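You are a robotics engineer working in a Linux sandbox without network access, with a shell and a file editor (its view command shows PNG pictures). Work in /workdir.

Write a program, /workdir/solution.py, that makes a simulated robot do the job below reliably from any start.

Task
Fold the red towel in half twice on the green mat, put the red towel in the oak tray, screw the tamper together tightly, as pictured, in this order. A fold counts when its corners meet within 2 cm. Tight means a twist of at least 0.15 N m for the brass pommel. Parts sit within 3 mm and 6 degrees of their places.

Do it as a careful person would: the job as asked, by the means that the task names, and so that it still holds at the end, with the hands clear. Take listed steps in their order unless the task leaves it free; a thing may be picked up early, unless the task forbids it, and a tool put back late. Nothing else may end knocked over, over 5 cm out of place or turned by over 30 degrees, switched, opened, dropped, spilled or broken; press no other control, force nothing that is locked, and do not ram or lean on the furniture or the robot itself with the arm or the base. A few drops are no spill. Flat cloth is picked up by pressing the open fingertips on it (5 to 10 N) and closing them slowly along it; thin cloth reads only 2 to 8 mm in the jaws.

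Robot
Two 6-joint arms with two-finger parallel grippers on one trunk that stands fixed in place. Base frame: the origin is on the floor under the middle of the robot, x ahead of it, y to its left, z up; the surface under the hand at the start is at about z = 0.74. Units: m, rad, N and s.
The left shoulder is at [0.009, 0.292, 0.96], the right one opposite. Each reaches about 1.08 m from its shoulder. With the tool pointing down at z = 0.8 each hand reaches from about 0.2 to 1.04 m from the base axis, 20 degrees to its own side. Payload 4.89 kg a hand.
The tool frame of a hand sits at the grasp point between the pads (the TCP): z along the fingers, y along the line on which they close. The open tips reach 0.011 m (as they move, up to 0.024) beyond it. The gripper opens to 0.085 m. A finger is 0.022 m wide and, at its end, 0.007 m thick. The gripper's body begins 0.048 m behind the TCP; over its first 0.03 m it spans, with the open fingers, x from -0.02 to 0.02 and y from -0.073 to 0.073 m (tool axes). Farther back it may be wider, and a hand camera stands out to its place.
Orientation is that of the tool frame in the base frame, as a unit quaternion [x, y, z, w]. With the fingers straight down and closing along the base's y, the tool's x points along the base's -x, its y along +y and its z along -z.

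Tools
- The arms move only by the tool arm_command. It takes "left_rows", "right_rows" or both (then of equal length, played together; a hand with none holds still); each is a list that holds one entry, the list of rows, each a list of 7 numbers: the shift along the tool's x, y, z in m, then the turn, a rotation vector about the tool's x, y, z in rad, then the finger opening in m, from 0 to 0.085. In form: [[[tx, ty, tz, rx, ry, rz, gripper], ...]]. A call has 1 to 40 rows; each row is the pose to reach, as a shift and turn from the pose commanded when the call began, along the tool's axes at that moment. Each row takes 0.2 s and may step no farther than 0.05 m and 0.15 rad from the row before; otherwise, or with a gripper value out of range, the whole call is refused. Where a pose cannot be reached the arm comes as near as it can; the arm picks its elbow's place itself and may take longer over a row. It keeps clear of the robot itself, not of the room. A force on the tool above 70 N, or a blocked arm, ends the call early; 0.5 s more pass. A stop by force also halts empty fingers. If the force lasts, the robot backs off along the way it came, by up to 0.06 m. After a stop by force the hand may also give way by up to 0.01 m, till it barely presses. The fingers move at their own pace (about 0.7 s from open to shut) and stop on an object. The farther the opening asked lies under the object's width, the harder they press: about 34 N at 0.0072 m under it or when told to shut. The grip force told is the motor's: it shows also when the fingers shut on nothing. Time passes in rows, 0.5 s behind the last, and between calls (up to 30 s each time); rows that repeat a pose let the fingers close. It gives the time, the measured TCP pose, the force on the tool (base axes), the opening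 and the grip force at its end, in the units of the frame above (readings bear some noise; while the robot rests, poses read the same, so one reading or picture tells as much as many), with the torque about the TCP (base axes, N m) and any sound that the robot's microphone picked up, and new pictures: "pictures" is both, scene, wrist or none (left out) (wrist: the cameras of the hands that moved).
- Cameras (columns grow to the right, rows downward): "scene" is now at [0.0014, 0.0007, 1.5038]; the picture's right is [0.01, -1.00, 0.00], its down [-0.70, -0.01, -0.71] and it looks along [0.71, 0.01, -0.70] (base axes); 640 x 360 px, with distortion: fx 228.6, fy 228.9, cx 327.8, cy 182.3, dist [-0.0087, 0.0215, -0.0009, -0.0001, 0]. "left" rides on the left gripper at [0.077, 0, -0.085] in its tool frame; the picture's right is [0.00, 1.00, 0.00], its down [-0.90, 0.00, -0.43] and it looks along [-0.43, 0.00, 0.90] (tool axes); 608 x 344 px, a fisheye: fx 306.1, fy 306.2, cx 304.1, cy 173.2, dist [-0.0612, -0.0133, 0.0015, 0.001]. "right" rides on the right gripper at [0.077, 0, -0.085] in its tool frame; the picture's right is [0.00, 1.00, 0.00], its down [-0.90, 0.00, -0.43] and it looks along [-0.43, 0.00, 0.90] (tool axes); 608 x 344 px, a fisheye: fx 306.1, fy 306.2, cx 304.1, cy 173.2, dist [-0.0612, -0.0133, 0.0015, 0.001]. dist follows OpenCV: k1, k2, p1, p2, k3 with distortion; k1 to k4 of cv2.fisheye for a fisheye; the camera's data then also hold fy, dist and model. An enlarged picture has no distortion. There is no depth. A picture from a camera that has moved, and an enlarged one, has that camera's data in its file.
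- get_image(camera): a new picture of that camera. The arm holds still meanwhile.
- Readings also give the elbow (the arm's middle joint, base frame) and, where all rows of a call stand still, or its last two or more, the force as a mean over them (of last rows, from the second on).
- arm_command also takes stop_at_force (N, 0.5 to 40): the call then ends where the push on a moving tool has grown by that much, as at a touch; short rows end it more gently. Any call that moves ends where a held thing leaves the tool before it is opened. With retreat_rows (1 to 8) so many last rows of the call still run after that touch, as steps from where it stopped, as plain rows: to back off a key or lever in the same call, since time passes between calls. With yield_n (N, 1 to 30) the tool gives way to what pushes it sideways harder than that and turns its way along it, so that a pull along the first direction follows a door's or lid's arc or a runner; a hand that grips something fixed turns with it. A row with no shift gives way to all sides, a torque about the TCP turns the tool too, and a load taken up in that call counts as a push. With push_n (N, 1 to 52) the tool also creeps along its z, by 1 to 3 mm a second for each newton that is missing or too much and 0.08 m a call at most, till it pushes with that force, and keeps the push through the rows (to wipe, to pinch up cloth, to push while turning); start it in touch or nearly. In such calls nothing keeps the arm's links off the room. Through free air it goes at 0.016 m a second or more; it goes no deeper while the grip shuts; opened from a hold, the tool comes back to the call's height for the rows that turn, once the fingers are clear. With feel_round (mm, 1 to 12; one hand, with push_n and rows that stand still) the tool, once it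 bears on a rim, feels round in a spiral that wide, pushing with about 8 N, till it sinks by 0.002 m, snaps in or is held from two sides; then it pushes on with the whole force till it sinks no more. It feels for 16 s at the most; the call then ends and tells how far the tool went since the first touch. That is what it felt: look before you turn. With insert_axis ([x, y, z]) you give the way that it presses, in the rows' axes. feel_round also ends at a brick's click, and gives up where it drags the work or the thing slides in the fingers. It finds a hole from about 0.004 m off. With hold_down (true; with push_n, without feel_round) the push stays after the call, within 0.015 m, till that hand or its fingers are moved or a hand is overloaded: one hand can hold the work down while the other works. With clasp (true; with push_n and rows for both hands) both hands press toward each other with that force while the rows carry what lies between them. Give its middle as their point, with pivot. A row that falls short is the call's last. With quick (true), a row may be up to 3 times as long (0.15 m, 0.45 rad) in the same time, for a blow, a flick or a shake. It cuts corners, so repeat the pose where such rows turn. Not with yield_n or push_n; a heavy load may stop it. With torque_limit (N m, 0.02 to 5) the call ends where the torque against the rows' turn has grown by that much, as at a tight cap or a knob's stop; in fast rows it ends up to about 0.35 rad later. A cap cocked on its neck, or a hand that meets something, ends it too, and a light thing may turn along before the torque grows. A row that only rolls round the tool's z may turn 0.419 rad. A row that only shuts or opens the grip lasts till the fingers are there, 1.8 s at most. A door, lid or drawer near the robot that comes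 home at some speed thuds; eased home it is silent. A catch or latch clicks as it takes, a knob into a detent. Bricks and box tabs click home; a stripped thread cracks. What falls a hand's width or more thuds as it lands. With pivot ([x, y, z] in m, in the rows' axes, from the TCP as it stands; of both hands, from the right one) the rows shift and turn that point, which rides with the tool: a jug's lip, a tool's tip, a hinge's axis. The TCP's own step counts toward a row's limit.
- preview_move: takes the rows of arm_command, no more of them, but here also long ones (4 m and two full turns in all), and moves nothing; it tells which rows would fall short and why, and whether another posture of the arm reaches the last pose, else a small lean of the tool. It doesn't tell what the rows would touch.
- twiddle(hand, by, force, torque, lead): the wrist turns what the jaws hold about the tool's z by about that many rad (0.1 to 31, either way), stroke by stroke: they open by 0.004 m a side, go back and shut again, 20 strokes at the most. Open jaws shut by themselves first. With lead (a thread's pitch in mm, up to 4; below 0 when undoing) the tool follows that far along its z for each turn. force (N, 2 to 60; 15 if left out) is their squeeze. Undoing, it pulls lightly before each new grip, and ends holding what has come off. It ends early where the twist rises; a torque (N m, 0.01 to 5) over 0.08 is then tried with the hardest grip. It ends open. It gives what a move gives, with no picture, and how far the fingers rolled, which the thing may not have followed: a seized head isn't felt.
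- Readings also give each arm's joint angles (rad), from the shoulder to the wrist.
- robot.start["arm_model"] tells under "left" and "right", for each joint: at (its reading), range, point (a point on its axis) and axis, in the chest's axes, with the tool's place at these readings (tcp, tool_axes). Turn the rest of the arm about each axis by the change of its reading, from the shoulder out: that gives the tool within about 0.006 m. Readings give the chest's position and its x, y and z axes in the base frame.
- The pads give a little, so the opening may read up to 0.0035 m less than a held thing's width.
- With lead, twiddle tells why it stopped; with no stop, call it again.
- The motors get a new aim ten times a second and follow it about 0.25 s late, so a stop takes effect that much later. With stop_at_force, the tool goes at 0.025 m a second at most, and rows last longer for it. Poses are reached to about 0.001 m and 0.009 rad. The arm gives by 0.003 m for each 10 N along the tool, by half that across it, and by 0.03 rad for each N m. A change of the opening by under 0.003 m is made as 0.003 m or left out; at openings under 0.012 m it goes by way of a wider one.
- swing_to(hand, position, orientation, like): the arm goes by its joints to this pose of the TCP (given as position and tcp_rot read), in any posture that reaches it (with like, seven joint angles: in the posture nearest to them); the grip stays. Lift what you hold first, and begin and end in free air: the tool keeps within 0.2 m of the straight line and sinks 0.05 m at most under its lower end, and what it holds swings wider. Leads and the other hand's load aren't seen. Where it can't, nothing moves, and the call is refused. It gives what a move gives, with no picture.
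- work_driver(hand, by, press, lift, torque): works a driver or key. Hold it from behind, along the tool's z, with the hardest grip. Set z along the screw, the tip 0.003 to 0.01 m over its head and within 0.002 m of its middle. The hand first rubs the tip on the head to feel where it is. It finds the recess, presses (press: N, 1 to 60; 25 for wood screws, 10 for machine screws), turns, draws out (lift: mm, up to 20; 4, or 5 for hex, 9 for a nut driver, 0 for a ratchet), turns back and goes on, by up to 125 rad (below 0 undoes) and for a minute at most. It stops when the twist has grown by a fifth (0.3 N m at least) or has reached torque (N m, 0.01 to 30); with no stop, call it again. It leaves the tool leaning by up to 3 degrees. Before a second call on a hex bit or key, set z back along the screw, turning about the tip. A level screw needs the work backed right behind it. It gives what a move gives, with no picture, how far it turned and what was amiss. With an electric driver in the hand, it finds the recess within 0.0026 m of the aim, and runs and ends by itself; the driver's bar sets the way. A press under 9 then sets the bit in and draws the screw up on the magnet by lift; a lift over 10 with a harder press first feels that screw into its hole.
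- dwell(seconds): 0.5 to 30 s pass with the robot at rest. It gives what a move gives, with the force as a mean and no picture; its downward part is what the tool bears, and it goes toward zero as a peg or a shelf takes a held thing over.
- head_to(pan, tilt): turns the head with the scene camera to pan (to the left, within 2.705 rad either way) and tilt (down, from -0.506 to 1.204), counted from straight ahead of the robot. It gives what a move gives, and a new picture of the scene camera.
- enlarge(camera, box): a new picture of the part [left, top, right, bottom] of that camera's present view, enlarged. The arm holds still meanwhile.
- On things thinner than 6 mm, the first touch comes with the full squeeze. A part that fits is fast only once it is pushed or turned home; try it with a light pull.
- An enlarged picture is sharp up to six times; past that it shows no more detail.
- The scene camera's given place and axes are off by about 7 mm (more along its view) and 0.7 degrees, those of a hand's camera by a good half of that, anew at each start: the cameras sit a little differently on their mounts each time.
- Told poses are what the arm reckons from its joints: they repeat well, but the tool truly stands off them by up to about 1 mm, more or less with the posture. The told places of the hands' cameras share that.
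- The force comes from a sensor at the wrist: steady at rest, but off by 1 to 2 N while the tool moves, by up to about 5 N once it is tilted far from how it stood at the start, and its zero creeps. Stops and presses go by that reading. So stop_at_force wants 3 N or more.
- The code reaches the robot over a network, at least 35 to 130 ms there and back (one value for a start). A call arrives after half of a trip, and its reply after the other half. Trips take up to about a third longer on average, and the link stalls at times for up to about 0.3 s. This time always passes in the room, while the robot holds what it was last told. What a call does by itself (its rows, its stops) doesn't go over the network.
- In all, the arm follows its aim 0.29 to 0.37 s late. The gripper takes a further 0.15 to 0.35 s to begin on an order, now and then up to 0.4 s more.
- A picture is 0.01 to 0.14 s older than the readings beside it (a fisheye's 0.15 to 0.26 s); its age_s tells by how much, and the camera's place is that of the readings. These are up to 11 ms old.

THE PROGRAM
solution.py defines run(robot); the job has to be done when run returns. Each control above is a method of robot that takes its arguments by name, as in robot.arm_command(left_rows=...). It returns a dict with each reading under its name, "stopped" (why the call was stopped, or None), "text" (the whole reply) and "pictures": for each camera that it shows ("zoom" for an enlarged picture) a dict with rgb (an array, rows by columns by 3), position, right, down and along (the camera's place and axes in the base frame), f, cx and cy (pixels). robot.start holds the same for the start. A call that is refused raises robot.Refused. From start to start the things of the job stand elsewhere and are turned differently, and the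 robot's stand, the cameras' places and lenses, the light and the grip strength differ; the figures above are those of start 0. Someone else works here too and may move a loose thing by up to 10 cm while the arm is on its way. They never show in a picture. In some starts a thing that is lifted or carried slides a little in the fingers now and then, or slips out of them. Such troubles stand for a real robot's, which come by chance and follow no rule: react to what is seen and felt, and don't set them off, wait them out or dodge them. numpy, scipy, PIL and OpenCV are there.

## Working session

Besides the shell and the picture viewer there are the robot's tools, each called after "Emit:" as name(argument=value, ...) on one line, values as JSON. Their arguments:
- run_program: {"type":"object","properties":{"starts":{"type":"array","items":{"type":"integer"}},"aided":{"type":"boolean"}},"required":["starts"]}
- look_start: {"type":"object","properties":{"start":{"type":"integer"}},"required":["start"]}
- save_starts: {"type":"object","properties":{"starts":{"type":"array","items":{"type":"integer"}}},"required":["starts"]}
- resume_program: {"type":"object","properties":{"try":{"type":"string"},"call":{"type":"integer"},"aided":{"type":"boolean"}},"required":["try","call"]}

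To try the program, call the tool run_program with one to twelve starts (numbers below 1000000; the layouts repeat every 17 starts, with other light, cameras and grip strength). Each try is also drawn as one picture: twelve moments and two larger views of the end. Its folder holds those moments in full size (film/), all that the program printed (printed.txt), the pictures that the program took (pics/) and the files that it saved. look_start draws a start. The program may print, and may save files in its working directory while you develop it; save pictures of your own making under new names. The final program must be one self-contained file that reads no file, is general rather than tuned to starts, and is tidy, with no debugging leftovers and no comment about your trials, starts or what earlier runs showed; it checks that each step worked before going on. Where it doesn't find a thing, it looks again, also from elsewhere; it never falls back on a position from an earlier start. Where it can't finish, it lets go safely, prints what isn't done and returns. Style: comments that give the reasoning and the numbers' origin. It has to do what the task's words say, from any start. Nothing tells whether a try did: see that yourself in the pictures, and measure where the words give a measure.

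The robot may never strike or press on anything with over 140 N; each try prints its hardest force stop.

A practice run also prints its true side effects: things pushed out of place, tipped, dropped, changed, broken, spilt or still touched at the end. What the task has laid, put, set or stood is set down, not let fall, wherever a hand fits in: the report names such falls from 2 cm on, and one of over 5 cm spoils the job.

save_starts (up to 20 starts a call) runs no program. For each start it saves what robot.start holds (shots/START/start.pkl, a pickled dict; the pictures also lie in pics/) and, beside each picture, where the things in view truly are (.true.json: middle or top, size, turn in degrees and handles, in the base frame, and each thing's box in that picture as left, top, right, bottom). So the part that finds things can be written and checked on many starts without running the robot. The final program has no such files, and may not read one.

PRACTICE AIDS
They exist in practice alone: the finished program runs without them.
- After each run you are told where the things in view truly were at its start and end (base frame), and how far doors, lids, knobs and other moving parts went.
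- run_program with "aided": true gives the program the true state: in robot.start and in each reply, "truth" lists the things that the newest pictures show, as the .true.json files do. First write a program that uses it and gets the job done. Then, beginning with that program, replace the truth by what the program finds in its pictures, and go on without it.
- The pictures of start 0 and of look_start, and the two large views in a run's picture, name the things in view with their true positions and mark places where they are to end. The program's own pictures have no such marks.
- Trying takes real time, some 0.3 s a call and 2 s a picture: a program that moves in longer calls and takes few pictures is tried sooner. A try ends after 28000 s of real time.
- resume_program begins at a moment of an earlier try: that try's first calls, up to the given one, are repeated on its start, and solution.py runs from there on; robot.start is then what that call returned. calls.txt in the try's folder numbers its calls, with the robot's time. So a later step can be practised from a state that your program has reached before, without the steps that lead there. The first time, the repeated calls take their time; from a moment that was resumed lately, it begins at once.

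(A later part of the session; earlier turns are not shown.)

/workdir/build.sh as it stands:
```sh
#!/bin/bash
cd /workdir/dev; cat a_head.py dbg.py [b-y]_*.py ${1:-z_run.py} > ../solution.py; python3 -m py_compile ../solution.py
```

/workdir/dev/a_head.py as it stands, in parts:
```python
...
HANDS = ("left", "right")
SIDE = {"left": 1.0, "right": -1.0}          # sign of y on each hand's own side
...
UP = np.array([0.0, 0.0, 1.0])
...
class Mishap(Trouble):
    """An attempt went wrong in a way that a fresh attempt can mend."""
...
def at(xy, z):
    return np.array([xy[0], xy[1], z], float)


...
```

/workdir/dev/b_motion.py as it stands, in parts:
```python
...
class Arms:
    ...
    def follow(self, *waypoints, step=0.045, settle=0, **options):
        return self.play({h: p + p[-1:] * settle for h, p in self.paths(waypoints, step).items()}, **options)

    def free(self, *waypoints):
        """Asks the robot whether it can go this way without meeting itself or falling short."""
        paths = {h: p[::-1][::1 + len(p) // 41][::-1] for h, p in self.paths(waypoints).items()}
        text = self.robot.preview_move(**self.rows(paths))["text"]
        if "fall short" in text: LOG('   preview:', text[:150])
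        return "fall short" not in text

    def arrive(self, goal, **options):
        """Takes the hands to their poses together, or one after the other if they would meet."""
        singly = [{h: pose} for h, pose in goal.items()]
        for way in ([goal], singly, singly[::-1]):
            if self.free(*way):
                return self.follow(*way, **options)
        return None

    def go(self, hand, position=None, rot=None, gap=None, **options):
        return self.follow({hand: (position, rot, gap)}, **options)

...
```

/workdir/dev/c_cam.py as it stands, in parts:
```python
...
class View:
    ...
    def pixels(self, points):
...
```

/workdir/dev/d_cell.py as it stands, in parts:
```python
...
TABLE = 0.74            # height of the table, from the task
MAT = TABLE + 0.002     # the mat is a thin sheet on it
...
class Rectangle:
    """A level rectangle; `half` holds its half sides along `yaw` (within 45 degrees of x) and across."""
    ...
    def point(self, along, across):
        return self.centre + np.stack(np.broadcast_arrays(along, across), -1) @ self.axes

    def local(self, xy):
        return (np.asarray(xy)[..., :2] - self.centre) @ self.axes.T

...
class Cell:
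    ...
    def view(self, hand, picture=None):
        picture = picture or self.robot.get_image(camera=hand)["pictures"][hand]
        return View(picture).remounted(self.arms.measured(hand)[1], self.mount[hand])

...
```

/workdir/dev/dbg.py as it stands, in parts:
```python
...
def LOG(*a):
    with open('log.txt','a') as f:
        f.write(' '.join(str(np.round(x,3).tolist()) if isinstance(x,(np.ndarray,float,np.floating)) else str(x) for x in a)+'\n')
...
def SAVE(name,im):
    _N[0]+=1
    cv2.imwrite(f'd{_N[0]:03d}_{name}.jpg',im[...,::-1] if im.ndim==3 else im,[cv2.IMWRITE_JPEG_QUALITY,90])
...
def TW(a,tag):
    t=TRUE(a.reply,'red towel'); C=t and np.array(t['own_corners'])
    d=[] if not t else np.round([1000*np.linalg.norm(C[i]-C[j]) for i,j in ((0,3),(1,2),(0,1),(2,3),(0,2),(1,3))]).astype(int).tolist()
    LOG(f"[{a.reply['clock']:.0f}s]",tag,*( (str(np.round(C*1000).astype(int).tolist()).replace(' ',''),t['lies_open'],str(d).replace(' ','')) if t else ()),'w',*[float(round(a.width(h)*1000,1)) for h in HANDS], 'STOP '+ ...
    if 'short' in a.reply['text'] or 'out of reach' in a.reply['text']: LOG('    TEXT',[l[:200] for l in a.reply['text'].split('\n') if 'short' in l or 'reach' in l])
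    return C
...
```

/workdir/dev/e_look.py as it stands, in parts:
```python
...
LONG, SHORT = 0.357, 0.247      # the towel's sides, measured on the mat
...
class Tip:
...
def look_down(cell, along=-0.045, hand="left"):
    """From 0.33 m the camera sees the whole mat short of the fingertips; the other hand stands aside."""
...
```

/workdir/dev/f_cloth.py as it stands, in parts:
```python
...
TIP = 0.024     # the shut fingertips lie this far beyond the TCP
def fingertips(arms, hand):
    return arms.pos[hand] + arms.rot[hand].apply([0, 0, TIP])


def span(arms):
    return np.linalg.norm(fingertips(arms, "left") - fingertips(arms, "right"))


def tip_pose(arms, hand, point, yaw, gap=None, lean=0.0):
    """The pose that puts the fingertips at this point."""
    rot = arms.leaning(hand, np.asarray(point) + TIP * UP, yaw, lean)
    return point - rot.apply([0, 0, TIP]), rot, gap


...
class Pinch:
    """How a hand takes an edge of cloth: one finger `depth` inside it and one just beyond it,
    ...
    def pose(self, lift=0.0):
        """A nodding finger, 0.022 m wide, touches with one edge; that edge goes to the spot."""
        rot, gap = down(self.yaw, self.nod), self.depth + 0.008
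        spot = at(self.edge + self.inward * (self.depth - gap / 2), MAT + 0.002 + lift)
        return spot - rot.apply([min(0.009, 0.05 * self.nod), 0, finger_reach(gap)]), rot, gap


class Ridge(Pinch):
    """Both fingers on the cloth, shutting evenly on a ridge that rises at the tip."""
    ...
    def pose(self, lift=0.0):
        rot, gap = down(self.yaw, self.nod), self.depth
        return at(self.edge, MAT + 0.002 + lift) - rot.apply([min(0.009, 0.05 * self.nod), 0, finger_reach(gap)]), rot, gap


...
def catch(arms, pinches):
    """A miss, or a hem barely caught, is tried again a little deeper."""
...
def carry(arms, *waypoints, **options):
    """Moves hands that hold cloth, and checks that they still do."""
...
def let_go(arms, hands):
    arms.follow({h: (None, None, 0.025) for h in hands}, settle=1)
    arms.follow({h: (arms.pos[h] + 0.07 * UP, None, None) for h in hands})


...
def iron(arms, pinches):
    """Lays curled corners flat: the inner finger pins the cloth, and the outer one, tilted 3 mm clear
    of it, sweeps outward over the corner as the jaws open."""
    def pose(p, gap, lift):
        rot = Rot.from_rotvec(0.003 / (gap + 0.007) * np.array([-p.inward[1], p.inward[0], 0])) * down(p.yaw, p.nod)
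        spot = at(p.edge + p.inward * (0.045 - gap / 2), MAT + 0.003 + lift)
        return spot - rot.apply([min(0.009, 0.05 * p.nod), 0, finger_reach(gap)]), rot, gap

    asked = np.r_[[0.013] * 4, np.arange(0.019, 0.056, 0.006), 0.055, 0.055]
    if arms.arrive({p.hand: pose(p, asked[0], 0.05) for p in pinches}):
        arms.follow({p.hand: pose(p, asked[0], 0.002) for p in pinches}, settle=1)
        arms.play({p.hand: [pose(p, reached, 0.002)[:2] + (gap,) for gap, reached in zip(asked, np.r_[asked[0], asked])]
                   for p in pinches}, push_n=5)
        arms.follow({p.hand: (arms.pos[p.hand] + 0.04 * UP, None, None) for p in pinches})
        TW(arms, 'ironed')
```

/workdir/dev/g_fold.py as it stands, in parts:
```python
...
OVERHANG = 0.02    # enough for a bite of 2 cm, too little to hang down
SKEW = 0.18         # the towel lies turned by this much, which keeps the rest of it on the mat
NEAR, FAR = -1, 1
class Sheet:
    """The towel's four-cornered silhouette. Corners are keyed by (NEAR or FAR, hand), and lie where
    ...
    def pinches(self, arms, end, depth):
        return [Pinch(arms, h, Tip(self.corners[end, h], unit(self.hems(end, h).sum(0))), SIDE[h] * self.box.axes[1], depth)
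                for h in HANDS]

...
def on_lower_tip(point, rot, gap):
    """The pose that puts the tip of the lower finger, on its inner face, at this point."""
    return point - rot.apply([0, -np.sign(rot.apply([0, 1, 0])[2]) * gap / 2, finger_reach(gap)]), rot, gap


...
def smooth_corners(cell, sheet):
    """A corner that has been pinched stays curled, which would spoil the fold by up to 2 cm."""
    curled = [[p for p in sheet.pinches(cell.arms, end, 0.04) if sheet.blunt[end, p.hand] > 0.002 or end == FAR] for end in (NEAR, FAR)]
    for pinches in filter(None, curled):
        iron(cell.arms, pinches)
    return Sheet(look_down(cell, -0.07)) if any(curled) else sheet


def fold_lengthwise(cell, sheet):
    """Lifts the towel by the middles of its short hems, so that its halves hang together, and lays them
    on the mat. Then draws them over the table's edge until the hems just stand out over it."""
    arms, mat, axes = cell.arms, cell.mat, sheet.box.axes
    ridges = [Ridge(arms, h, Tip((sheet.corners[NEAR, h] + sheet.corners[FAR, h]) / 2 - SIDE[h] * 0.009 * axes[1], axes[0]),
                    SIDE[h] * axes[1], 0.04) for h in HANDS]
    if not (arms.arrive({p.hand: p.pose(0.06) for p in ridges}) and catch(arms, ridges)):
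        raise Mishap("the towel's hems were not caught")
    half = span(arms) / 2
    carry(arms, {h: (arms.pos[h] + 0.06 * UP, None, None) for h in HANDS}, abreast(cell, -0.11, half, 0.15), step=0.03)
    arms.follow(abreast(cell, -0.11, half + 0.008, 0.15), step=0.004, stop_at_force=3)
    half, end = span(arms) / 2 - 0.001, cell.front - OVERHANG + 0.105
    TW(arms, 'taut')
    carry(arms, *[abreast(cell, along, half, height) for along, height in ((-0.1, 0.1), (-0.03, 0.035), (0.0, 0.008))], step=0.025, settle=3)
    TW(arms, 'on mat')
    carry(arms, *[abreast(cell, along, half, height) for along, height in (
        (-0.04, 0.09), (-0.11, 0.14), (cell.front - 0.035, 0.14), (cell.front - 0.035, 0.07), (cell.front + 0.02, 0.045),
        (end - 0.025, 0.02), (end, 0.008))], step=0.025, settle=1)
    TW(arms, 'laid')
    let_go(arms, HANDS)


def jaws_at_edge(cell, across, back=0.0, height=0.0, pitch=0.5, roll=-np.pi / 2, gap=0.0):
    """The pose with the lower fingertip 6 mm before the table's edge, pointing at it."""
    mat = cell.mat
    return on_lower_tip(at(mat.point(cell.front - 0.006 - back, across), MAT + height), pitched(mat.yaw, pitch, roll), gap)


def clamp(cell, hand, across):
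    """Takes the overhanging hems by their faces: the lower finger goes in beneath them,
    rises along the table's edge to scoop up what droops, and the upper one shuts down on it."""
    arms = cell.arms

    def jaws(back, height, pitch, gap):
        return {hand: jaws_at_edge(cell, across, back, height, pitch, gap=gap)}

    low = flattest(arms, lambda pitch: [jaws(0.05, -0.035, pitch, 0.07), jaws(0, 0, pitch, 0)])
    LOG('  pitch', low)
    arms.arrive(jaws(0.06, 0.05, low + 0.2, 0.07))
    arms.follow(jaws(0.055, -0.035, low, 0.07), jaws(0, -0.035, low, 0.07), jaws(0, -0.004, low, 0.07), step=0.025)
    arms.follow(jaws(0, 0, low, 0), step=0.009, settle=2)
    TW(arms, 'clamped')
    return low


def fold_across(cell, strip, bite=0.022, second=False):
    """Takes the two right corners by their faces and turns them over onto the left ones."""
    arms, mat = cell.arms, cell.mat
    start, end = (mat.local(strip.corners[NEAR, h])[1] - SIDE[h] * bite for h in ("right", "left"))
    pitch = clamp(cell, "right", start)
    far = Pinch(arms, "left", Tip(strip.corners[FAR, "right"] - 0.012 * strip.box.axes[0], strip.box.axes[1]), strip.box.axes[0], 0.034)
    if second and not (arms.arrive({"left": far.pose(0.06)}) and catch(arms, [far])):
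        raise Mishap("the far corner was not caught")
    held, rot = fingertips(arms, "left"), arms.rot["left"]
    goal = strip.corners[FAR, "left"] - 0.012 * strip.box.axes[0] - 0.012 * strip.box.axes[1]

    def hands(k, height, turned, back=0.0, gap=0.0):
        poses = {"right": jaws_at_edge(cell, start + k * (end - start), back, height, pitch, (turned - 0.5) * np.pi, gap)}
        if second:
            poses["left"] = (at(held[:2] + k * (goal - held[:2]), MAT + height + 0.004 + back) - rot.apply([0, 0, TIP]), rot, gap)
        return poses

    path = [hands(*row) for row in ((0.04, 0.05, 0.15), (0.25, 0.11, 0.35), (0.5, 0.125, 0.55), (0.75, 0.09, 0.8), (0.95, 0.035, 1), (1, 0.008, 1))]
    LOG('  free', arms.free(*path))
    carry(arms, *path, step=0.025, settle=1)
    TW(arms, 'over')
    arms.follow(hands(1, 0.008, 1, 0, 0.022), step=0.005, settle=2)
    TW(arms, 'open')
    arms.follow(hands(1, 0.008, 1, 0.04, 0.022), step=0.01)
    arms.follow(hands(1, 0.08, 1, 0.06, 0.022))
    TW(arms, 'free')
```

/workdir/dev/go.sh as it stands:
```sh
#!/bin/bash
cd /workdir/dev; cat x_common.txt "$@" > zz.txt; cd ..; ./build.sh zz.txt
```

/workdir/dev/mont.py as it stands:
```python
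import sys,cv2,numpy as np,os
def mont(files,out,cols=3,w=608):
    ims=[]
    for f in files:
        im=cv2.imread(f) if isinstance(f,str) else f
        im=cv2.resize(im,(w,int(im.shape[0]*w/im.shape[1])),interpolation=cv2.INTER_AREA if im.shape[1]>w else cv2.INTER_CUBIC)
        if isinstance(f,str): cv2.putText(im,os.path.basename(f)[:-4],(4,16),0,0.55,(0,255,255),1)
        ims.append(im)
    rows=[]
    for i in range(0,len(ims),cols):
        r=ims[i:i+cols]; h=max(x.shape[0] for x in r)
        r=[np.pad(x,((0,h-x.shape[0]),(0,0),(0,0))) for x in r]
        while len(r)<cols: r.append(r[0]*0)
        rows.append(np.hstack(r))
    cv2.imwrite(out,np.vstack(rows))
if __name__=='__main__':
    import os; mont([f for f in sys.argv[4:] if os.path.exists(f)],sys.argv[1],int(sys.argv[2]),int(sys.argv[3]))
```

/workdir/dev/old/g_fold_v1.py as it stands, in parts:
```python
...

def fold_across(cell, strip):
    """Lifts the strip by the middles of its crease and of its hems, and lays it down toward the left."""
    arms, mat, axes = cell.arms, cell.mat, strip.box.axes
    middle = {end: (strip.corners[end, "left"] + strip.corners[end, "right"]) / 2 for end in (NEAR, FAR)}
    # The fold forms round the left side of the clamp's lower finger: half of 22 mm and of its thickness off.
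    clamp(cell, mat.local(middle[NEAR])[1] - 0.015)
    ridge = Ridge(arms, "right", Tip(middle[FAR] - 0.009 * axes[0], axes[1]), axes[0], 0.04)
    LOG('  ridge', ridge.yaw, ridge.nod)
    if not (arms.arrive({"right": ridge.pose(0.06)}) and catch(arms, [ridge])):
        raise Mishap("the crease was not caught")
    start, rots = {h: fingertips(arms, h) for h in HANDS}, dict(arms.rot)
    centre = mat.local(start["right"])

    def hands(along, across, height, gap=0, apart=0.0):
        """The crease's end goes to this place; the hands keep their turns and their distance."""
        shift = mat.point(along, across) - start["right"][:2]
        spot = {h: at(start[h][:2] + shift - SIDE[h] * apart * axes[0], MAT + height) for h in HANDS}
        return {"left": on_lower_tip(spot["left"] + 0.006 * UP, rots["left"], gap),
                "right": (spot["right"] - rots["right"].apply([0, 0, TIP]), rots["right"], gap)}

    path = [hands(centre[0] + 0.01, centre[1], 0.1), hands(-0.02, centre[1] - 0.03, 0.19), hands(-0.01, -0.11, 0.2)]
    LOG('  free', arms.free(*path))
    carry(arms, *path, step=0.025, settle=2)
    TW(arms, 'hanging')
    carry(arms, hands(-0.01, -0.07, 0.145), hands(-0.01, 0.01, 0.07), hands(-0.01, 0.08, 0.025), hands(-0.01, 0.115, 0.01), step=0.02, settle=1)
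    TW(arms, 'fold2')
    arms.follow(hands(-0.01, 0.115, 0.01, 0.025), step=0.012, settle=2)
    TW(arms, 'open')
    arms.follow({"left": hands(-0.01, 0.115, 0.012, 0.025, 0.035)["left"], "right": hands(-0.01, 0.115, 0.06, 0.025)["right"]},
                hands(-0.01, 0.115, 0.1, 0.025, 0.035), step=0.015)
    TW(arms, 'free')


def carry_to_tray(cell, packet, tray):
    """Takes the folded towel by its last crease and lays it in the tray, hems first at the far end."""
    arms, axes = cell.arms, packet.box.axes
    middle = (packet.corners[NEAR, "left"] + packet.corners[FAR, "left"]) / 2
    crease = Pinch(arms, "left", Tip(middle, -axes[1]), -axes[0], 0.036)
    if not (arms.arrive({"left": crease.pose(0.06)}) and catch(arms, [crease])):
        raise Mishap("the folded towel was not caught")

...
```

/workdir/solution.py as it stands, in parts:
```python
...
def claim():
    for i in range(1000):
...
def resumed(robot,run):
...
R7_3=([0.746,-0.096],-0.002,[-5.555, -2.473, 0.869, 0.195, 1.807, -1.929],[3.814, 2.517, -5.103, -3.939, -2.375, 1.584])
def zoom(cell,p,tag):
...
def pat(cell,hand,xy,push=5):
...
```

View /workdir/m.png

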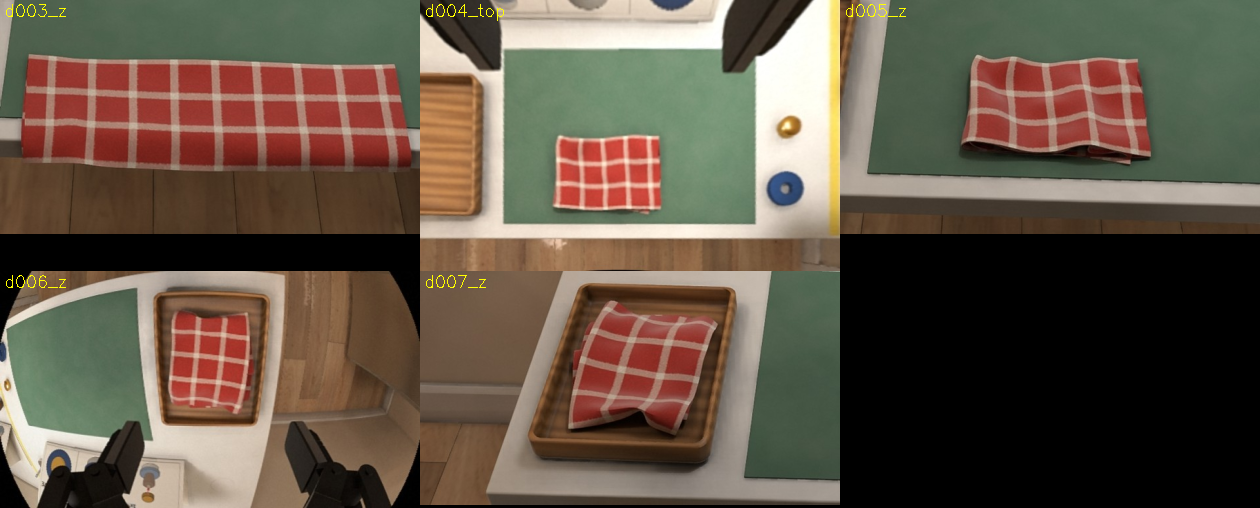

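```bash
cd /workdir/dev; cp g_fold.py old/g_fold_v2.py; python3 - <<'E'
s=open('g_fold.py').read()
i=s.index('def fold_across')
s=s[:i]+'''def fold_across(cell, strip):
    """Lifts the strip by the middles of its crease and of its hems, turns it a quarter round, and draws
    it over the table's edge onto the mat."""
    arms, mat, axes = cell.arms, cell.mat, strip.box.axes
    middle = {end: (strip.corners[end, "left"] + strip.corners[end, "right"]) / 2 for end in (NEAR, FAR)}
    # The fold forms round the left side of the clamp's lower finger: half of 22 mm and of its thickness off.
    clamp(cell, "left", mat.local(middle[NEAR])[1] - 0.015)
    ridge = Ridge(arms, "right", Tip(middle[FAR] - 0.009 * axes[0], axes[1]), axes[0], 0.04)
    LOG('  ridge', ridge.yaw, ridge.nod)
    if not (arms.arrive({"right": ridge.pose(0.06)}) and catch(arms, [ridge])):
        raise Mishap("the crease was not caught")
    tips, rots = {h: fingertips(arms, h) for h in HANDS}, dict(arms.rot)
    start = mat.local(tips["right"])

    def hands(along, across, height, turned=1.0, gap=0.0, apart=0.0):
        """The ridge goes to this place; both hands turn about it as one."""
        turn = Rot.from_rotvec(-turned * np.pi / 2 * UP)
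        spot = {h: at(mat.point(along, across) + turn.apply(tips[h] - tips["right"] - at(SIDE[h] * apart * axes[0], 0))[:2], MAT + height)
                for h in HANDS}
        return {"left": on_lower_tip(spot["left"] + 0.006 * UP, turn * rots["left"], gap),
                "right": (spot["right"] - (turn * rots["right"]).apply([0, 0, TIP]), turn * rots["right"], gap)}

    before, end = cell.front - 0.04, -mat.half[0] + 0.02 + LONG / 2
    path = [hands(*start, 0.1, 0), hands(start[0] - 0.02, start[1], 0.21, 0), hands(before + 0.06, -0.02, 0.22, 0.33),
            hands(before + 0.03, -0.03, 0.22, 0.67), hands(before, -0.04, 0.22)]
    LOG('  free', arms.free(*path))
    carry(arms, *path, step=0.025, settle=2)
    TW(arms, 'hanging')
    carry(arms, *[hands(along, -0.04, height) for along, height in ((before, 0.1), (cell.front + 0.04, 0.04), (end - 0.04, 0.02), (end, 0.01))],
          step=0.025, settle=1)
    TW(arms, 'fold2')
    arms.follow(hands(end, -0.04, 0.01, gap=0.025), step=0.012, settle=2)
    TW(arms, 'open')
    arms.follow({"left": hands(end, -0.04, 0.012, gap=0.025, apart=0.035)["left"], "right": hands(end, -0.04, 0.06, gap=0.025)["right"]},
                hands(end, -0.04, 0.1, gap=0.025, apart=0.035), step=0.015)
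    TW(arms, 'free')


def carry_to_tray(cell, packet, tray, off=0.0):
    """Takes the folded towel by its last crease and draws it over the tray's near rim."""
    arms, axes = cell.arms, packet.box.axes
    middle = (packet.corners[FAR, "left"] + packet.corners[FAR, "right"]) / 2
    crease = Pinch(arms, "left", Tip(middle + off * axes[1], -axes[0]), axes[1], 0.036)
    if not (arms.arrive({"left": crease.pose(0.06)}) and catch(arms, [crease])):
        raise Mishap("the folded towel was not caught")
    start = fingertips(arms, "left")

    def hand(along, height, gap=0):
        return {"left": tip_pose(arms, "left", at(tray.point(along, off), TABLE + 0.006 + height), crease.yaw + tray.yaw - packet.box.yaw, gap)}

    carry(arms, *[{"left": tip_pose(arms, "left", start + at(-back * axes[0], rise), crease.yaw)} for back, rise in ((0.02, 0.07), (0.09, 0.15), (0.12, 0.21))],
          hand(-0.15, 0.21), step=0.025, settle=2)
    TW(arms, 'over tray')
    carry(arms, hand(-0.15, 0.17), hand(-0.06, 0.08), hand(0.03, 0.04), hand(0.075, 0.012), step=0.02, settle=1)
    TW(arms, 'in tray')
    let_go(arms, ["left"])
    TW(arms, 'free')
'''
s=s.replace('''    arms.follow(jaws(0, 0, low, 0), step=0.009, settle=2)
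''','''    arms.follow(jaws(0, 0, low, 0), step=0.009, settle=5)
''')
open('g_fold.py','w').write(s)
s=open('f_cloth.py').read()
s=s.replace("p.inward * (0.045 - gap / 2)","p.inward * (0.058 - gap / 2)").replace("np.arange(0.019, 0.056, 0.006), 0.055, 0.055]","np.arange(0.02, 0.07, 0.007), 0.069, 0.069]")
open('f_cloth.py','w').write(s)
E
cat > exp12.txt <<'E'
def run(robot):
    cell=resumed(robot,R7_3); arms=cell.arms
    sheet=smooth_corners(cell,Sheet(look_down(cell,-0.08)))
    fold_lengthwise(cell,sheet)
    strip=Sheet(look_down(cell,-0.1))
    fold_across(cell,strip)
    packet=Sheet(look_down(cell,-0.1))
    zoom(cell,at(packet.box.centre,MAT),'z')
    tray=Rectangle([0.723,0.239],[0.108,0.08],np.radians(-1))
    carry_to_tray(cell,packet,tray)
    arms.go('left',*arms.pose('left',at(tray.centre-[0.03,0],MAT+0.25),0,0.085),settle=2); SAVE('z',cell.view('left').rgb); TW(arms,'end')
    zoom(cell,at(tray.centre,MAT),'z')
E
./go.sh exp12.txt
```

```text
(no output)
```

Emit:
resume_program(try="runs/007_start3", call=28, aided=true)

```text
start 3: the program crashed; ended at 190 s after 70 calls; force stops 0; side effects: none; picture: runs/051_start3/film.png
truly, at the start (base frame, m): red towel middle [0.783, -0.088, 0.763], its own corners [[0.728, -0.098, 0.743], [0.813, -0.185, 0.749], [0.817, -0.104, 0.795], [0.804, 0.027, 0.743]], 25% lying open; green mat top [0.745, -0.095, 0.742], turned -90.0 degrees; towel tray top [0.723, 0.239, 0.746], turned -91.0 degrees; tamping disc middle [1.057, -0.33, 0.777], turned -48.0 degrees; blue levelling collar middle [0.655, -0.357, 0.745], turned 100.0 degrees; walnut tamper grip middle [0.827, -0.474, 0.758], turned -178.0 degrees; brass pommel middle [0.758, -0.362, 0.749], turned -57.0 degrees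; new seal middle [0.675, -0.503, 0.745], turned -90.0 degrees; brass crown disc middle [0.655, -0.581, 0.745], turned -90.0 degrees; knurled nut middle [0.655, -0.653, 0.748], turned -90.0 degrees; cracked seal middle [0.76, -0.503, 0.745], turned -90.0 degrees; oak tray middle [0.723, 0.239, 0.754], turned -91.0 degrees; yellow tray middle [0.72, -0.76, 0.751], turned -90.0 degrees
truly, at the end (base frame, m): red towel middle [0.718, -0.073, 0.747], its own corners [[0.631, -0.023, 0.744], [0.631, -0.015, 0.743], [0.63, -0.014, 0.747], [0.648, -0.008, 0.745]], 26% lying open; green mat top [0.745, -0.095, 0.742], turned -90.0 degrees; towel tray top [0.723, 0.239, 0.746], turned -91.0 degrees; tamping disc middle [1.057, -0.33, 0.777], turned -48.0 degrees; blue levelling collar middle [0.655, -0.357, 0.745], turned 100.0 degrees; walnut tamper grip middle [0.827, -0.474, 0.758], turned -178.0 degrees; brass pommel middle [0.758, -0.362, 0.749], turned -57.0 degrees; leaflet middle [1.039, -0.028, 0.873], turned -91.0 degrees; oak tray middle [0.723, 0.239, 0.754], turned -91.0 degrees; cracked seal middle [0.76, -0.503, 0.745], turned -90.0 degrees; new seal middle [0.675, -0.503, 0.745], turned -90.0 degrees; brass crown disc middle [0.655, -0.581, 0.745], turned -90.0 degrees
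Traceback (most recent call last):
  File "solution.py", line 1664, in run
    carry_to_tray(cell,packet,tray)
    ~~~~~~~~~~~~~^^^^^^^^^^^^^^^^^^
  File "solution.py", line 1029, in carry_to_tray
    raise Mishap("the folded towel was not caught")
<run_path>.Mishap: the folded towel was not caught
```

```bash
cd /workdir; cat runs/051*/log.txt; python3 dev/mont.py m.png 4 320 runs/051*/d*.jpg
```

```text
[68s] look [[857,84,757],[862,-245,754],[636,-275,743],[617,81,743]] 0.97 [240,228,329,357,422,408] w 84.8 39.6 
  sheet [0.255, 0.361] 0.047 [0.619, 0.08] 0 [0.637, -0.277] 2 [0.87, 0.093] 5 [0.88, -0.263] 2
[78s] ironed [[857,84,757],[862,-245,754],[637,-275,743],[617,81,743]] 0.97 [240,227,329,357,421,408] w 84.8 68.9 
[87s] ironed [[862,90,746],[868,-253,756],[637,-275,743],[617,81,743]] 0.98 [245,232,343,357,429,418] w 69.2 69.2 
[90s] look [[862,90,746],[868,-253,756],[637,-275,743],[617,81,743]] 0.98 [245,232,343,357,429,418] w 85.2 39.9 
  sheet [0.253, 0.362] 0.042 [0.62, 0.08] 0 [0.638, -0.276] 1 [0.866, 0.092] 2 [0.878, -0.261] 3
[94s] down [[862,90,746],[868,-253,756],[637,-275,743],[617,81,743]] 0.98 [245,232,343,357,429,418] w 40.5 39.9 
[104s] shut [[849,94,747],[859,-255,757],[650,-275,743],[635,81,743]] 0.91 [214,210,349,356,419,404] w 2.7 2.4 
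[105s] up [[847,94,747],[858,-255,757],[651,-275,743],[636,82,743]] 0.9 [211,208,349,357,418,404] w 2.7 2.4 
[109s] taut [[648,96,789],[653,-249,794],[630,-260,785],[641,91,785]] 0.07 [9,27,345,351,356,340] w 2.7 2.4 STOP stopped in row 3 (left hand): the force on the tool changed by as much as was asked; the commanded p
[112s] on mat [[652,94,743],[661,-251,743],[644,-261,747],[641,94,743]] 0.47 [11,20,345,355,355,346] w 2.7 2.4 
[118s] laid [[558,95,726],[567,-254,725],[555,-262,727],[552,94,726]] 0.45 [6,15,349,356,357,348] w 2.7 2.4 
[124s] look [[558,95,725],[568,-254,725],[555,-262,728],[553,94,725]] 0.48 [5,16,349,356,357,348] w 85.2 40.5 
  sheet [0.118, 0.366] 0.003 [0.558, 0.093] 3 [0.559, -0.259] 0 [0.672, 0.102] 3 [0.671, -0.268] 5
  pitch 0.45
[132s] clamped [[557,94,726],[566,-252,725],[553,-260,728],[551,92,726]] 0.5 [6,16,346,352,354,344] w 2.7 40.5 
  ridge 2.944 0.0
[139s] down [[557,94,726],[566,-252,725],[553,-260,728],[551,92,726]] 0.5 [6,16,346,352,354,344] w 2.7 40.5 
[147s] shut [[560,90,733],[562,-252,730],[560,-255,737],[558,87,734]] 0.48 [4,8,342,342,345,339] w 2.7 8.8 
[149s] up [[560,90,735],[562,-253,732],[561,-255,738],[558,87,735]] 0.48 [4,6,343,342,345,340] w 2.7 2.0 
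  free True
[154s] hanging [[518,-13,797],[519,6,833],[504,22,833],[535,-6,811]] 0.09 [23,22,41,47,52,30] w 2.4 2.0 
[159s] fold2 [[630,-23,744],[630,-15,743],[630,-15,746],[647,-8,745]] 0.25 [23,3,8,18,8,18] w 2.4 2.0 
[160s] open [[631,-23,744],[631,-15,743],[631,-14,747],[648,-8,745]] 0.26 [23,4,8,18,9,18] w 25.7 24.8 
[163s] free [[631,-23,744],[631,-15,743],[630,-14,747],[648,-8,745]] 0.26 [23,4,8,19,10,18] w 25.7 25.2 
   preview: left hand would fall short: row 1, 2, 3, 4, 5, 6, 7, 8, 9, 10, 11, 12, 13, 14, 15, 16, 17, 18, 19, 20, 21, 22 (row 1: joint 6 at its end (1 is at the 
   preview: left hand would fall short: row 1, 2, 3, 4, 5, 6, 7, 8, 9, 10, 11, 12, 13, 14, 15, 16, 17, 18, 19, 20, 21, 22, 23, 24, 25, 26, 27, 28, 29, 30, 31, 32 
   preview: left hand would fall short: row 11, 12, 13, 14, 15, 16, 17, 18, 19, 20, 21, 22, 23, 24, 25, 26, 27, 28, 29, 30, 31, 32 (row 11: joint 6 at its end (1 
[163s] look [[631,-23,744],[631,-15,743],[630,-14,747],[648,-8,745]] 0.26 [23,4,8,19,10,18] w 25.7 25.2 
  sheet [0.167, 0.143] -0.046 [0.64, -0.01] 22 [0.693, -0.142] 9 [0.809, -0.02] 1 [0.806, -0.152] 5
[168s] down [[631,-23,744],[631,-15,743],[630,-14,747],[648,-8,745]] 0.26 [23,4,8,19,10,18] w 44.4 25.2 
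    TEXT ['left hand out of reach, approached as far as the arm can: row 1 (row 1: the arm would meet the other arm; short by 0.029 m and 0.035 rad)']
[168s] shut [[631,-23,744],[631,-15,743],[630,-14,747],[648,-8,745]] 0.26 [23,4,8,19,10,18] w 44.4 25.2 
    TEXT ["left hand out of reach, approached as far as the arm can: row 1 (row 1: the arm would meet the robot's body; short by 0.0 m and 0.0 rad)"]
[170s] up [[631,-23,744],[631,-15,743],[630,-14,747],[648,-8,745]] 0.26 [23,4,8,19,10,18] w 0.0 25.2 
    TEXT ['left hand out of reach, approached as far as the arm can: row 1 (row 1: the arm would meet the other arm; short by 0.015 m and 0.0 rad)']
[173s] down [[631,-23,744],[631,-15,743],[630,-14,747],[648,-8,745]] 0.26 [23,4,8,19,10,18] w 47.6 25.2 
    TEXT ['left hand out of reach, approached as far as the arm can: row 1 (row 1: the arm would meet the other arm; short by 0.035 m and 0.035 rad)']
[174s] shut [[631,-23,744],[631,-15,743],[630,-14,747],[648,-8,745]] 0.26 [23,4,8,19,10,18] w 47.6 25.2 
    TEXT ["left hand out of reach, approached as far as the arm can: row 1 (row 1: the arm would meet the robot's body; short by 0.0 m and 0.0 rad)"]
[175s] up [[631,-23,744],[631,-15,743],[630,-14,747],[648,-8,745]] 0.26 [23,4,8,19,10,18] w 0.0 25.2 
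    TEXT ['left hand out of reach, approached as far as the arm can: row 1 (row 1: the arm would meet the other arm; short by 0.015 m and 0.0 rad)']
[178s] down [[631,-23,744],[631,-15,743],[630,-14,747],[648,-8,745]] 0.26 [23,4,8,19,10,18] w 52.0 25.2 
    TEXT ['left hand out of reach, approached as far as the arm can: row 1 (row 1: the arm would meet the other arm; short by 0.035 m and 0.035 rad)']
[179s] shut [[631,-23,744],[631,-15,743],[630,-14,747],[648,-8,745]] 0.26 [23,4,8,19,10,18] w 52.0 25.2 
    TEXT ["left hand out of reach, approached as far as the arm can: row 1 (row 1: the arm would meet the robot's body; short by 0.0 m and 0.0 rad)"]
[180s] up [[631,-23,744],[631,-15,743],[630,-14,747],[648,-8,745]] 0.26 [23,4,8,19,10,18] w 0.0 25.2 
    TEXT ['left hand out of reach, approached as far as the arm can: row 1 (row 1: the arm would meet the other arm; short by 0.015 m and 0.0 rad)']
[183s] down [[631,-23,744],[631,-15,743],[630,-14,747],[648,-8,745]] 0.26 [23,4,8,19,10,18] w 55.9 25.2 
    TEXT ['left hand out of reach, approached as far as the arm can: row 1 (row 1: the arm would meet the other arm; short by 0.035 m and 0.035 rad)']
[184s] shut [[631,-23,744],[631,-15,743],[630,-14,747],[648,-8,745]] 0.26 [23,4,8,19,10,18] w 55.9 25.2 
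    TEXT ["left hand out of reach, approached as far as the arm can: row 1 (row 1: the arm would meet the robot's body; short by 0.0 m and 0.0 rad)"]
[185s] up [[631,-23,744],[631,-15,743],[630,-14,747],[648,-8,745]] 0.26 [23,4,8,19,10,18] w 0.0 25.2 
    TEXT ['left hand out of reach, approached as far as the arm can: row 1 (row 1: the arm would meet the other arm; short by 0.015 m and 0.0 rad)']
```

View /workdir/m.png

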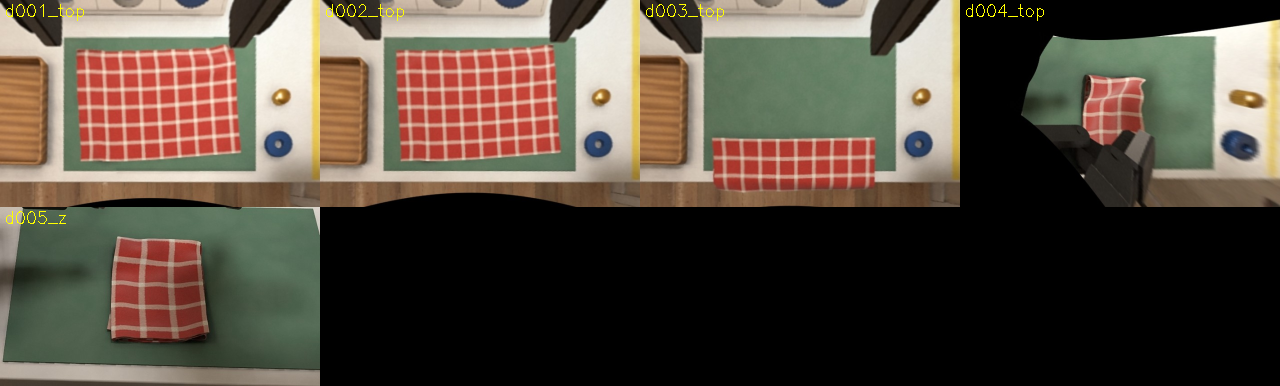

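```bash
cd /workdir/dev; rm -rf claims/*; python3 - <<'E'
s=open('g_fold.py').read()
s=s.replace("pitch=0.5, roll=-np.pi / 2, gap=0.0","pitch=0.5, roll=np.pi / 2, gap=0.0")
s=s.replace("cell.front - 0.006 - back","cell.front - 0.003 - back")
s=s.replace('''    arms.follow(jaws(0, 0, low, 0), step=0.009, settle=5)
''','''    if ADVANCE:
        arms.follow(jaws(0, 0.007, low, 0.07), jaws(-ADVANCE, 0.007, low, 0.07), step=0.006)
    arms.follow(jaws(-ADVANCE, 0.007 if ADVANCE else 0, low, 0), step=0.009, settle=5)
''').replace("SKEW = 0.18 ","ADVANCE = 0.0\nSKEW = 0.18 ")
s=s.replace("    half = span(arms) / 2\n    carry(arms, {h: (arms.pos[h] + 0.06","    half = span(arms) / 2\n    carry(arms, {h: (arms.pos[h] + 0.06")
s=s.replace("    TW(arms, 'hanging')\n","    TW(arms, 'hanging'); zoom(cell, fingertips(arms, 'left') - 0.08 * UP, 'hang')\n")
s=s.replace("    TW(arms, 'over tray')\n","    TW(arms, 'over tray'); zoom(cell, fingertips(arms, 'left') - 0.08 * UP, 'hang')\n")
s=s.replace("    ridge = Ridge(arms, \"right\"","    zoom(cell, fingertips(arms, 'left'), 'clamp')\n    ridge = Ridge(arms, \"right\"")
open('g_fold.py','w').write(s)
s=open('x_common.txt').read()
s+='''def wzoom(cell,hand,p,r,tag):
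    c=cell.view(hand).pixels(p)
    SAVE(tag,cell.robot.enlarge(camera=hand,box=[int(max(0,c[0]-r*1.5)),int(max(0,c[1]-r)),int(min(607,c[0]+r*1.5)),int(min(343,c[1]+r))])['pictures']['zoom']['rgb'])
'''
open('x_common.txt','w').write(s)
E
cat > exp12.txt <<'E'
def run(robot):
    global OVERHANG, ADVANCE
    v=claim(); OVERHANG,ADVANCE=[(0.010,0.0),(0.008,0.012)][v%2]; LOG('variant',v)
    cell=resumed(robot,R7_3); arms=cell.arms
    sheet=Sheet(look_down(cell,-0.08)); wzoom(cell,'left',at(sheet.corners[FAR,'right'],MAT),30,'c1')
    LOG([(p.hand,p.yaw,p.nod,p.inward) for p in sheet.pinches(arms,FAR,0.04)])
    sheet=smooth_corners(cell,sheet);  wzoom(cell,'left',at(sheet.corners[FAR,'right'],MAT),30,'c1')
    if v%2:
        pat(cell,'right',sheet.corners[FAR,'right']+np.array([-0.008,0.008])); sheet=Sheet(look_down(cell,-0.08))
    fold_lengthwise(cell,sheet)
    strip=Sheet(look_down(cell,-0.1))
    fold_across(cell,strip)
    packet=Sheet(look_down(cell,-0.1))
    zoom(cell,at(packet.box.centre,MAT),'z')
    tray=Rectangle([0.723,0.239],[0.108,0.08],np.radians(-1))
    carry_to_tray(cell,packet,tray)
    arms.go('left',*arms.pose('left',at(tray.centre-[0.03,0],MAT+0.25),0,0.085),settle=2); SAVE('z',cell.view('left').rgb); TW(arms,'end')
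    zoom(cell,at(tray.centre,MAT),'z')
E
./go.sh exp12.txt
```

```text
(no output)
```

Emit:
resume_program(try="runs/007_start3", call=28, aided=true)

```text
start 3: the program crashed; ended at 153 s after 50 calls; force stops 1, the hardest at 70 N; side effects: bar towel is still touched; picture: runs/052_start3/film.png
truly, at the start (base frame, m): red towel middle [0.783, -0.088, 0.763], its own corners [[0.728, -0.098, 0.743], [0.813, -0.185, 0.749], [0.817, -0.104, 0.795], [0.804, 0.027, 0.743]], 25% lying open; green mat top [0.745, -0.095, 0.742], turned -90.0 degrees; towel tray top [0.723, 0.239, 0.746], turned -91.0 degrees; tamping disc middle [1.057, -0.33, 0.777], turned -48.0 degrees; blue levelling collar middle [0.655, -0.357, 0.745], turned 100.0 degrees; walnut tamper grip middle [0.827, -0.474, 0.758], turned -178.0 degrees; brass pommel middle [0.758, -0.362, 0.749], turned -57.0 degrees; new seal middle [0.675, -0.503, 0.745], turned -90.0 degrees; brass crown disc middle [0.655, -0.581, 0.745], turned -90.0 degrees; knurled nut middle [0.655, -0.653, 0.748], turned -90.0 degrees; cracked seal middle [0.76, -0.503, 0.745], turned -90.0 degrees; oak tray middle [0.723, 0.239, 0.754], turned -91.0 degrees; yellow tray middle [0.72, -0.76, 0.751], turned -90.0 degrees
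truly, at the end (base frame, m): red towel middle [0.711, -0.065, 0.747], its own corners [[0.638, -0.006, 0.745], [0.623, 0.0, 0.743], [0.622, -0.001, 0.746], [0.649, 0.002, 0.743]], 26% lying open; green mat top [0.745, -0.095, 0.742], turned -90.0 degrees; towel tray top [0.723, 0.239, 0.746], turned -91.0 degrees; blue levelling collar middle [0.655, -0.357, 0.745], turned 100.0 degrees; walnut tamper grip middle [0.827, -0.474, 0.758], turned -178.0 degrees; brass pommel middle [0.758, -0.362, 0.749], turned -57.0 degrees; oak tray middle [0.723, 0.239, 0.754], turned -91.0 degrees; leaflet middle [1.039, -0.028, 0.873], turned -91.0 degrees; cracked seal middle [0.76, -0.503, 0.745], turned -90.0 degrees; new seal middle [0.675, -0.503, 0.745], turned -90.0 degrees
Traceback (most recent call last):
  File "solution.py", line 1673, in run
    fold_across(cell,strip)
    ~~~~~~~~~~~^^^^^^^^^^^^
  File "solution.py", line 1017, in fold_across
    carry(arms, *[hands(along, -0.04, height) for along, height in ((before, 0.1), (cell.front + 0.04, 0.04), (end - 0.04, 0.02), (end, 0.01))],
    ~~~~~^^^^^^^^^^^^^^^^^^^^^^^^^^^^^^^^^^^^^^^^^^^^^^^^^^^^^^^^^^^^^^^^^^^^^^^^^^^^^^^^^^^^^^^^^^^^^^^^^^^^^^^^^^^^^^^^^^^^^^^^^^^^^^^^^^^^^^^
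  File "solution.py", line 699, in carry
    raise Mishap("the towel slipped out of the fingers")
<run_path>.Mishap: the towel slipped out of the fingers
```

Emit:
resume_program(try="runs/007_start3", call=28, aided=true)

```text
start 3: the program crashed; ended at 164 s after 57 calls; force stops 1, the hardest at 70 N; side effects: bar towel is still touched; picture: runs/053_start3/film.png
truly, at the start (base frame, m): red towel middle [0.783, -0.088, 0.763], its own corners [[0.728, -0.098, 0.743], [0.813, -0.185, 0.749], [0.817, -0.104, 0.795], [0.804, 0.027, 0.743]], 25% lying open; green mat top [0.745, -0.095, 0.742], turned -90.0 degrees; towel tray top [0.723, 0.239, 0.746], turned -91.0 degrees; tamping disc middle [1.057, -0.33, 0.777], turned -48.0 degrees; blue levelling collar middle [0.655, -0.357, 0.745], turned 100.0 degrees; walnut tamper grip middle [0.827, -0.474, 0.758], turned -178.0 degrees; brass pommel middle [0.758, -0.362, 0.749], turned -57.0 degrees; new seal middle [0.675, -0.503, 0.745], turned -90.0 degrees; brass crown disc middle [0.655, -0.581, 0.745], turned -90.0 degrees; knurled nut middle [0.655, -0.653, 0.748], turned -90.0 degrees; cracked seal middle [0.76, -0.503, 0.745], turned -90.0 degrees; oak tray middle [0.723, 0.239, 0.754], turned -91.0 degrees; yellow tray middle [0.72, -0.76, 0.751], turned -90.0 degrees
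truly, at the end (base frame, m): red towel middle [0.711, -0.076, 0.748], its own corners [[0.624, -0.027, 0.745], [0.627, -0.02, 0.743], [0.627, -0.019, 0.747], [0.639, -0.013, 0.744]], 25% lying open; green mat top [0.745, -0.095, 0.742], turned -90.0 degrees; towel tray top [0.723, 0.239, 0.746], turned -91.0 degrees; blue levelling collar middle [0.655, -0.357, 0.745], turned 100.0 degrees; walnut tamper grip middle [0.827, -0.474, 0.758], turned -178.0 degrees; brass pommel middle [0.758, -0.362, 0.749], turned -57.0 degrees; oak tray middle [0.723, 0.239, 0.754], turned -91.0 degrees; leaflet middle [1.039, -0.028, 0.873], turned -91.0 degrees; cracked seal middle [0.76, -0.503, 0.745], turned -90.0 degrees; new seal middle [0.675, -0.503, 0.745], turned -90.0 degrees
Traceback (most recent call last):
  File "solution.py", line 1673, in run
    fold_across(cell,strip)
    ~~~~~~~~~~~^^^^^^^^^^^^
  File "solution.py", line 1017, in fold_across
    carry(arms, *[hands(along, -0.04, height) for along, height in ((before, 0.1), (cell.front + 0.04, 0.04), (end - 0.04, 0.02), (end, 0.01))],
    ~~~~~^^^^^^^^^^^^^^^^^^^^^^^^^^^^^^^^^^^^^^^^^^^^^^^^^^^^^^^^^^^^^^^^^^^^^^^^^^^^^^^^^^^^^^^^^^^^^^^^^^^^^^^^^^^^^^^^^^^^^^^^^^^^^^^^^^^^^^^
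  File "solution.py", line 699, in carry
    raise Mishap("the towel slipped out of the fingers")
<run_path>.Mishap: the towel slipped out of the fingers
```

```bash
cd /workdir; cat runs/05[23]*/log.txt | grep -v -e ' down ' -e ' shut ' -e ' open ' | cut -c1-150; python3 dev/mont.py m.png 5 300 runs/052*/d*_{c1,hang,clamp,z}.jpg runs/053*/d*_{hang,clamp,z}.jpg
```

```text
variant 0
[68s] look [[857,84,757],[862,-245,754],[636,-275,743],[617,81,743]] 0.97 [240,228,329,357,422,408] w 84.8 39.6 
  sheet [0.255, 0.361] 0.047 [0.619, 0.08] 0 [0.637, -0.277] 2 [0.87, 0.093] 5 [0.88, -0.263] 2
[('left', np.float64(-0.7385107323378384), np.float64(0.0), array([-0.67318739, -0.73947193])), ('right', np.float64(0.8322855944570577), np.float64(0
[78s] ironed [[857,84,757],[862,-245,754],[638,-274,743],[617,81,743]] 0.97 [240,226,329,356,420,408] w 84.8 68.9 
[88s] ironed [[863,92,746],[868,-252,756],[638,-274,743],[618,80,743]] 0.98 [245,231,344,355,430,416] w 68.9 68.9 
[90s] look [[863,92,746],[868,-252,756],[638,-274,743],[618,80,743]] 0.98 [245,231,344,355,430,416] w 84.8 39.9 
  sheet [0.252, 0.363] 0.03 [0.621, 0.08] 0 [0.638, -0.275] 2 [0.869, 0.094] 4 [0.878, -0.26] 3
[102s] up [[849,94,747],[858,-255,757],[651,-274,743],[638,83,743]] 0.9 [211,208,349,357,418,404] w 2.4 2.4 
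[106s] taut [[645,94,788],[655,-249,794],[632,-260,785],[638,89,785]] 0.07 [9,27,343,349,354,339] w 2.4 2.4 STOP stopped in row 3 (right hand): the fo
[109s] on mat [[652,94,743],[663,-250,743],[645,-261,746],[641,93,743]] 0.47 [11,21,344,354,355,344] w 2.4 2.4 
[114s] laid [[560,95,737],[563,-257,730],[559,-261,735],[558,94,737]] 0.46 [2,8,352,355,356,351] w 2.4 2.4 
[120s] look [[560,95,737],[563,-257,729],[559,-261,734],[558,93,737]] 0.51 [3,8,352,354,356,350] w 85.2 40.5 
  sheet [0.122, 0.366] -0.006 [0.566, 0.094] 1 [0.564, -0.26] 0 [0.684, 0.1] 4 [0.682, -0.268] 4
  pitch 0.45
[129s] clamped [[560,95,737],[566,-256,728],[559,-262,734],[558,93,736]] 0.51 [3,11,351,355,357,349] w 2.7 40.5 
  ridge 3.136 0.0
[144s] up [[570,89,741],[563,-257,735],[563,-259,740],[570,86,743]] 0.48 [4,5,346,345,348,343] w 2.7 1.5 
  free True
[149s] hanging [[532,-13,800],[527,2,831],[516,15,830],[537,-10,810]] 0.1 [12,17,35,38,44,26] w 2.4 1.5 
[153s] SLIP [[638,-6,745],[623,0,743],[622,-1,746],[649,2,743]] 0.26 [14,3,16,27,17,26] w 2.4 1.5 STOP stopped in row 18 (left hand): the force on the
variant 1
[68s] look [[857,84,757],[862,-245,754],[636,-275,743],[617,81,743]] 0.97 [240,228,329,357,422,408] w 84.8 39.6 
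  sheet [0.255, 0.361] 0.048 [0.619, 0.079] 0 [0.637, -0.278] 2 [0.87, 0.092] 4 [0.88, -0.263] 2
[('left', np.float64(-0.7377913833990835), np.float64(0.0), array([-0.67265527, -0.739956  ])), ('right', np.float64(0.8330049433958131), np.float64(0
[78s] ironed [[857,84,757],[862,-245,754],[638,-274,743],[617,81,743]] 0.97 [240,226,329,356,420,408] w 84.8 68.9 
[88s] ironed [[861,90,745],[868,-253,756],[638,-274,743],[617,81,743]] 0.97 [244,231,343,356,427,418] w 68.9 69.2 
[90s] look [[861,90,745],[868,-253,756],[638,-274,743],[617,81,743]] 0.97 [244,231,343,356,427,418] w 84.8 39.9 
  sheet [0.253, 0.361] 0.044 [0.619, 0.08] 0 [0.639, -0.276] 1 [0.866, 0.092] 3 [0.878, -0.26] 2
[95s] pat [[861,90,745],[872,-255,742],[638,-274,743],[617,81,743]] 0.97 [244,235,345,356,427,422] w 84.8 0.0 
[96s] patted [[861,90,745],[869,-253,753],[638,-274,743],[617,81,743]] 0.97 [244,232,343,356,427,419] w 84.8 0.0 
[99s] look [[861,90,745],[869,-253,753],[638,-274,743],[617,81,743]] 0.97 [244,232,343,356,427,419] w 84.8 39.9 
  sheet [0.255, 0.365] 0.067 [0.619, 0.08] 0 [0.639, -0.275] 1 [0.865, 0.093] 3 [0.879, -0.26] 5
[109s] up [[847,94,746],[860,-257,753],[651,-274,743],[635,82,743]] 0.89 [212,210,351,356,417,407] w 2.4 2.4 
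[113s] taut [[646,93,788],[651,-252,792],[630,-261,785],[640,89,785]] 0.07 [8,24,345,350,354,341] w 2.4 2.4 STOP stopped in row 3 (right hand): the fo
[116s] on mat [[653,93,743],[661,-253,743],[643,-261,746],[640,92,743]] 0.47 [13,20,346,353,354,346] w 2.4 2.4 
[122s] laid [[559,93,736],[563,-258,735],[560,-262,738],[557,93,737]] 0.46 [2,6,351,355,355,351] w 2.4 2.4 
[127s] look [[560,93,736],[564,-258,735],[560,-262,738],[557,93,737]] 0.51 [3,6,351,355,355,351] w 85.2 40.5 
  sheet [0.123, 0.367] 0.006 [0.566, 0.091] 1 [0.565, -0.261] 0 [0.682, 0.102] 4 [0.684, -0.267] 2
  pitch 0.45
[138s] clamped [[560,92,736],[564,-257,735],[560,-260,739],[557,93,737]] 0.52 [3,6,349,353,352,350] w 2.4 40.5 
  ridge 2.948 0.0
[154s] up [[567,89,741],[575,-256,741],[574,-254,744],[568,88,742]] 0.48 [2,4,345,342,343,344] w 2.4 2.0 
  free True
[160s] hanging [[516,-10,799],[513,6,834],[504,14,833],[531,-8,812]] 0.09 [20,12,39,41,43,32] w 2.4 1.5 
[164s] SLIP [[624,-27,745],[627,-20,743],[627,-19,747],[639,-13,744]] 0.25 [21,4,8,14,9,14] w 2.4 1.5 STOP stopped in row 18 (left hand): the force on
```

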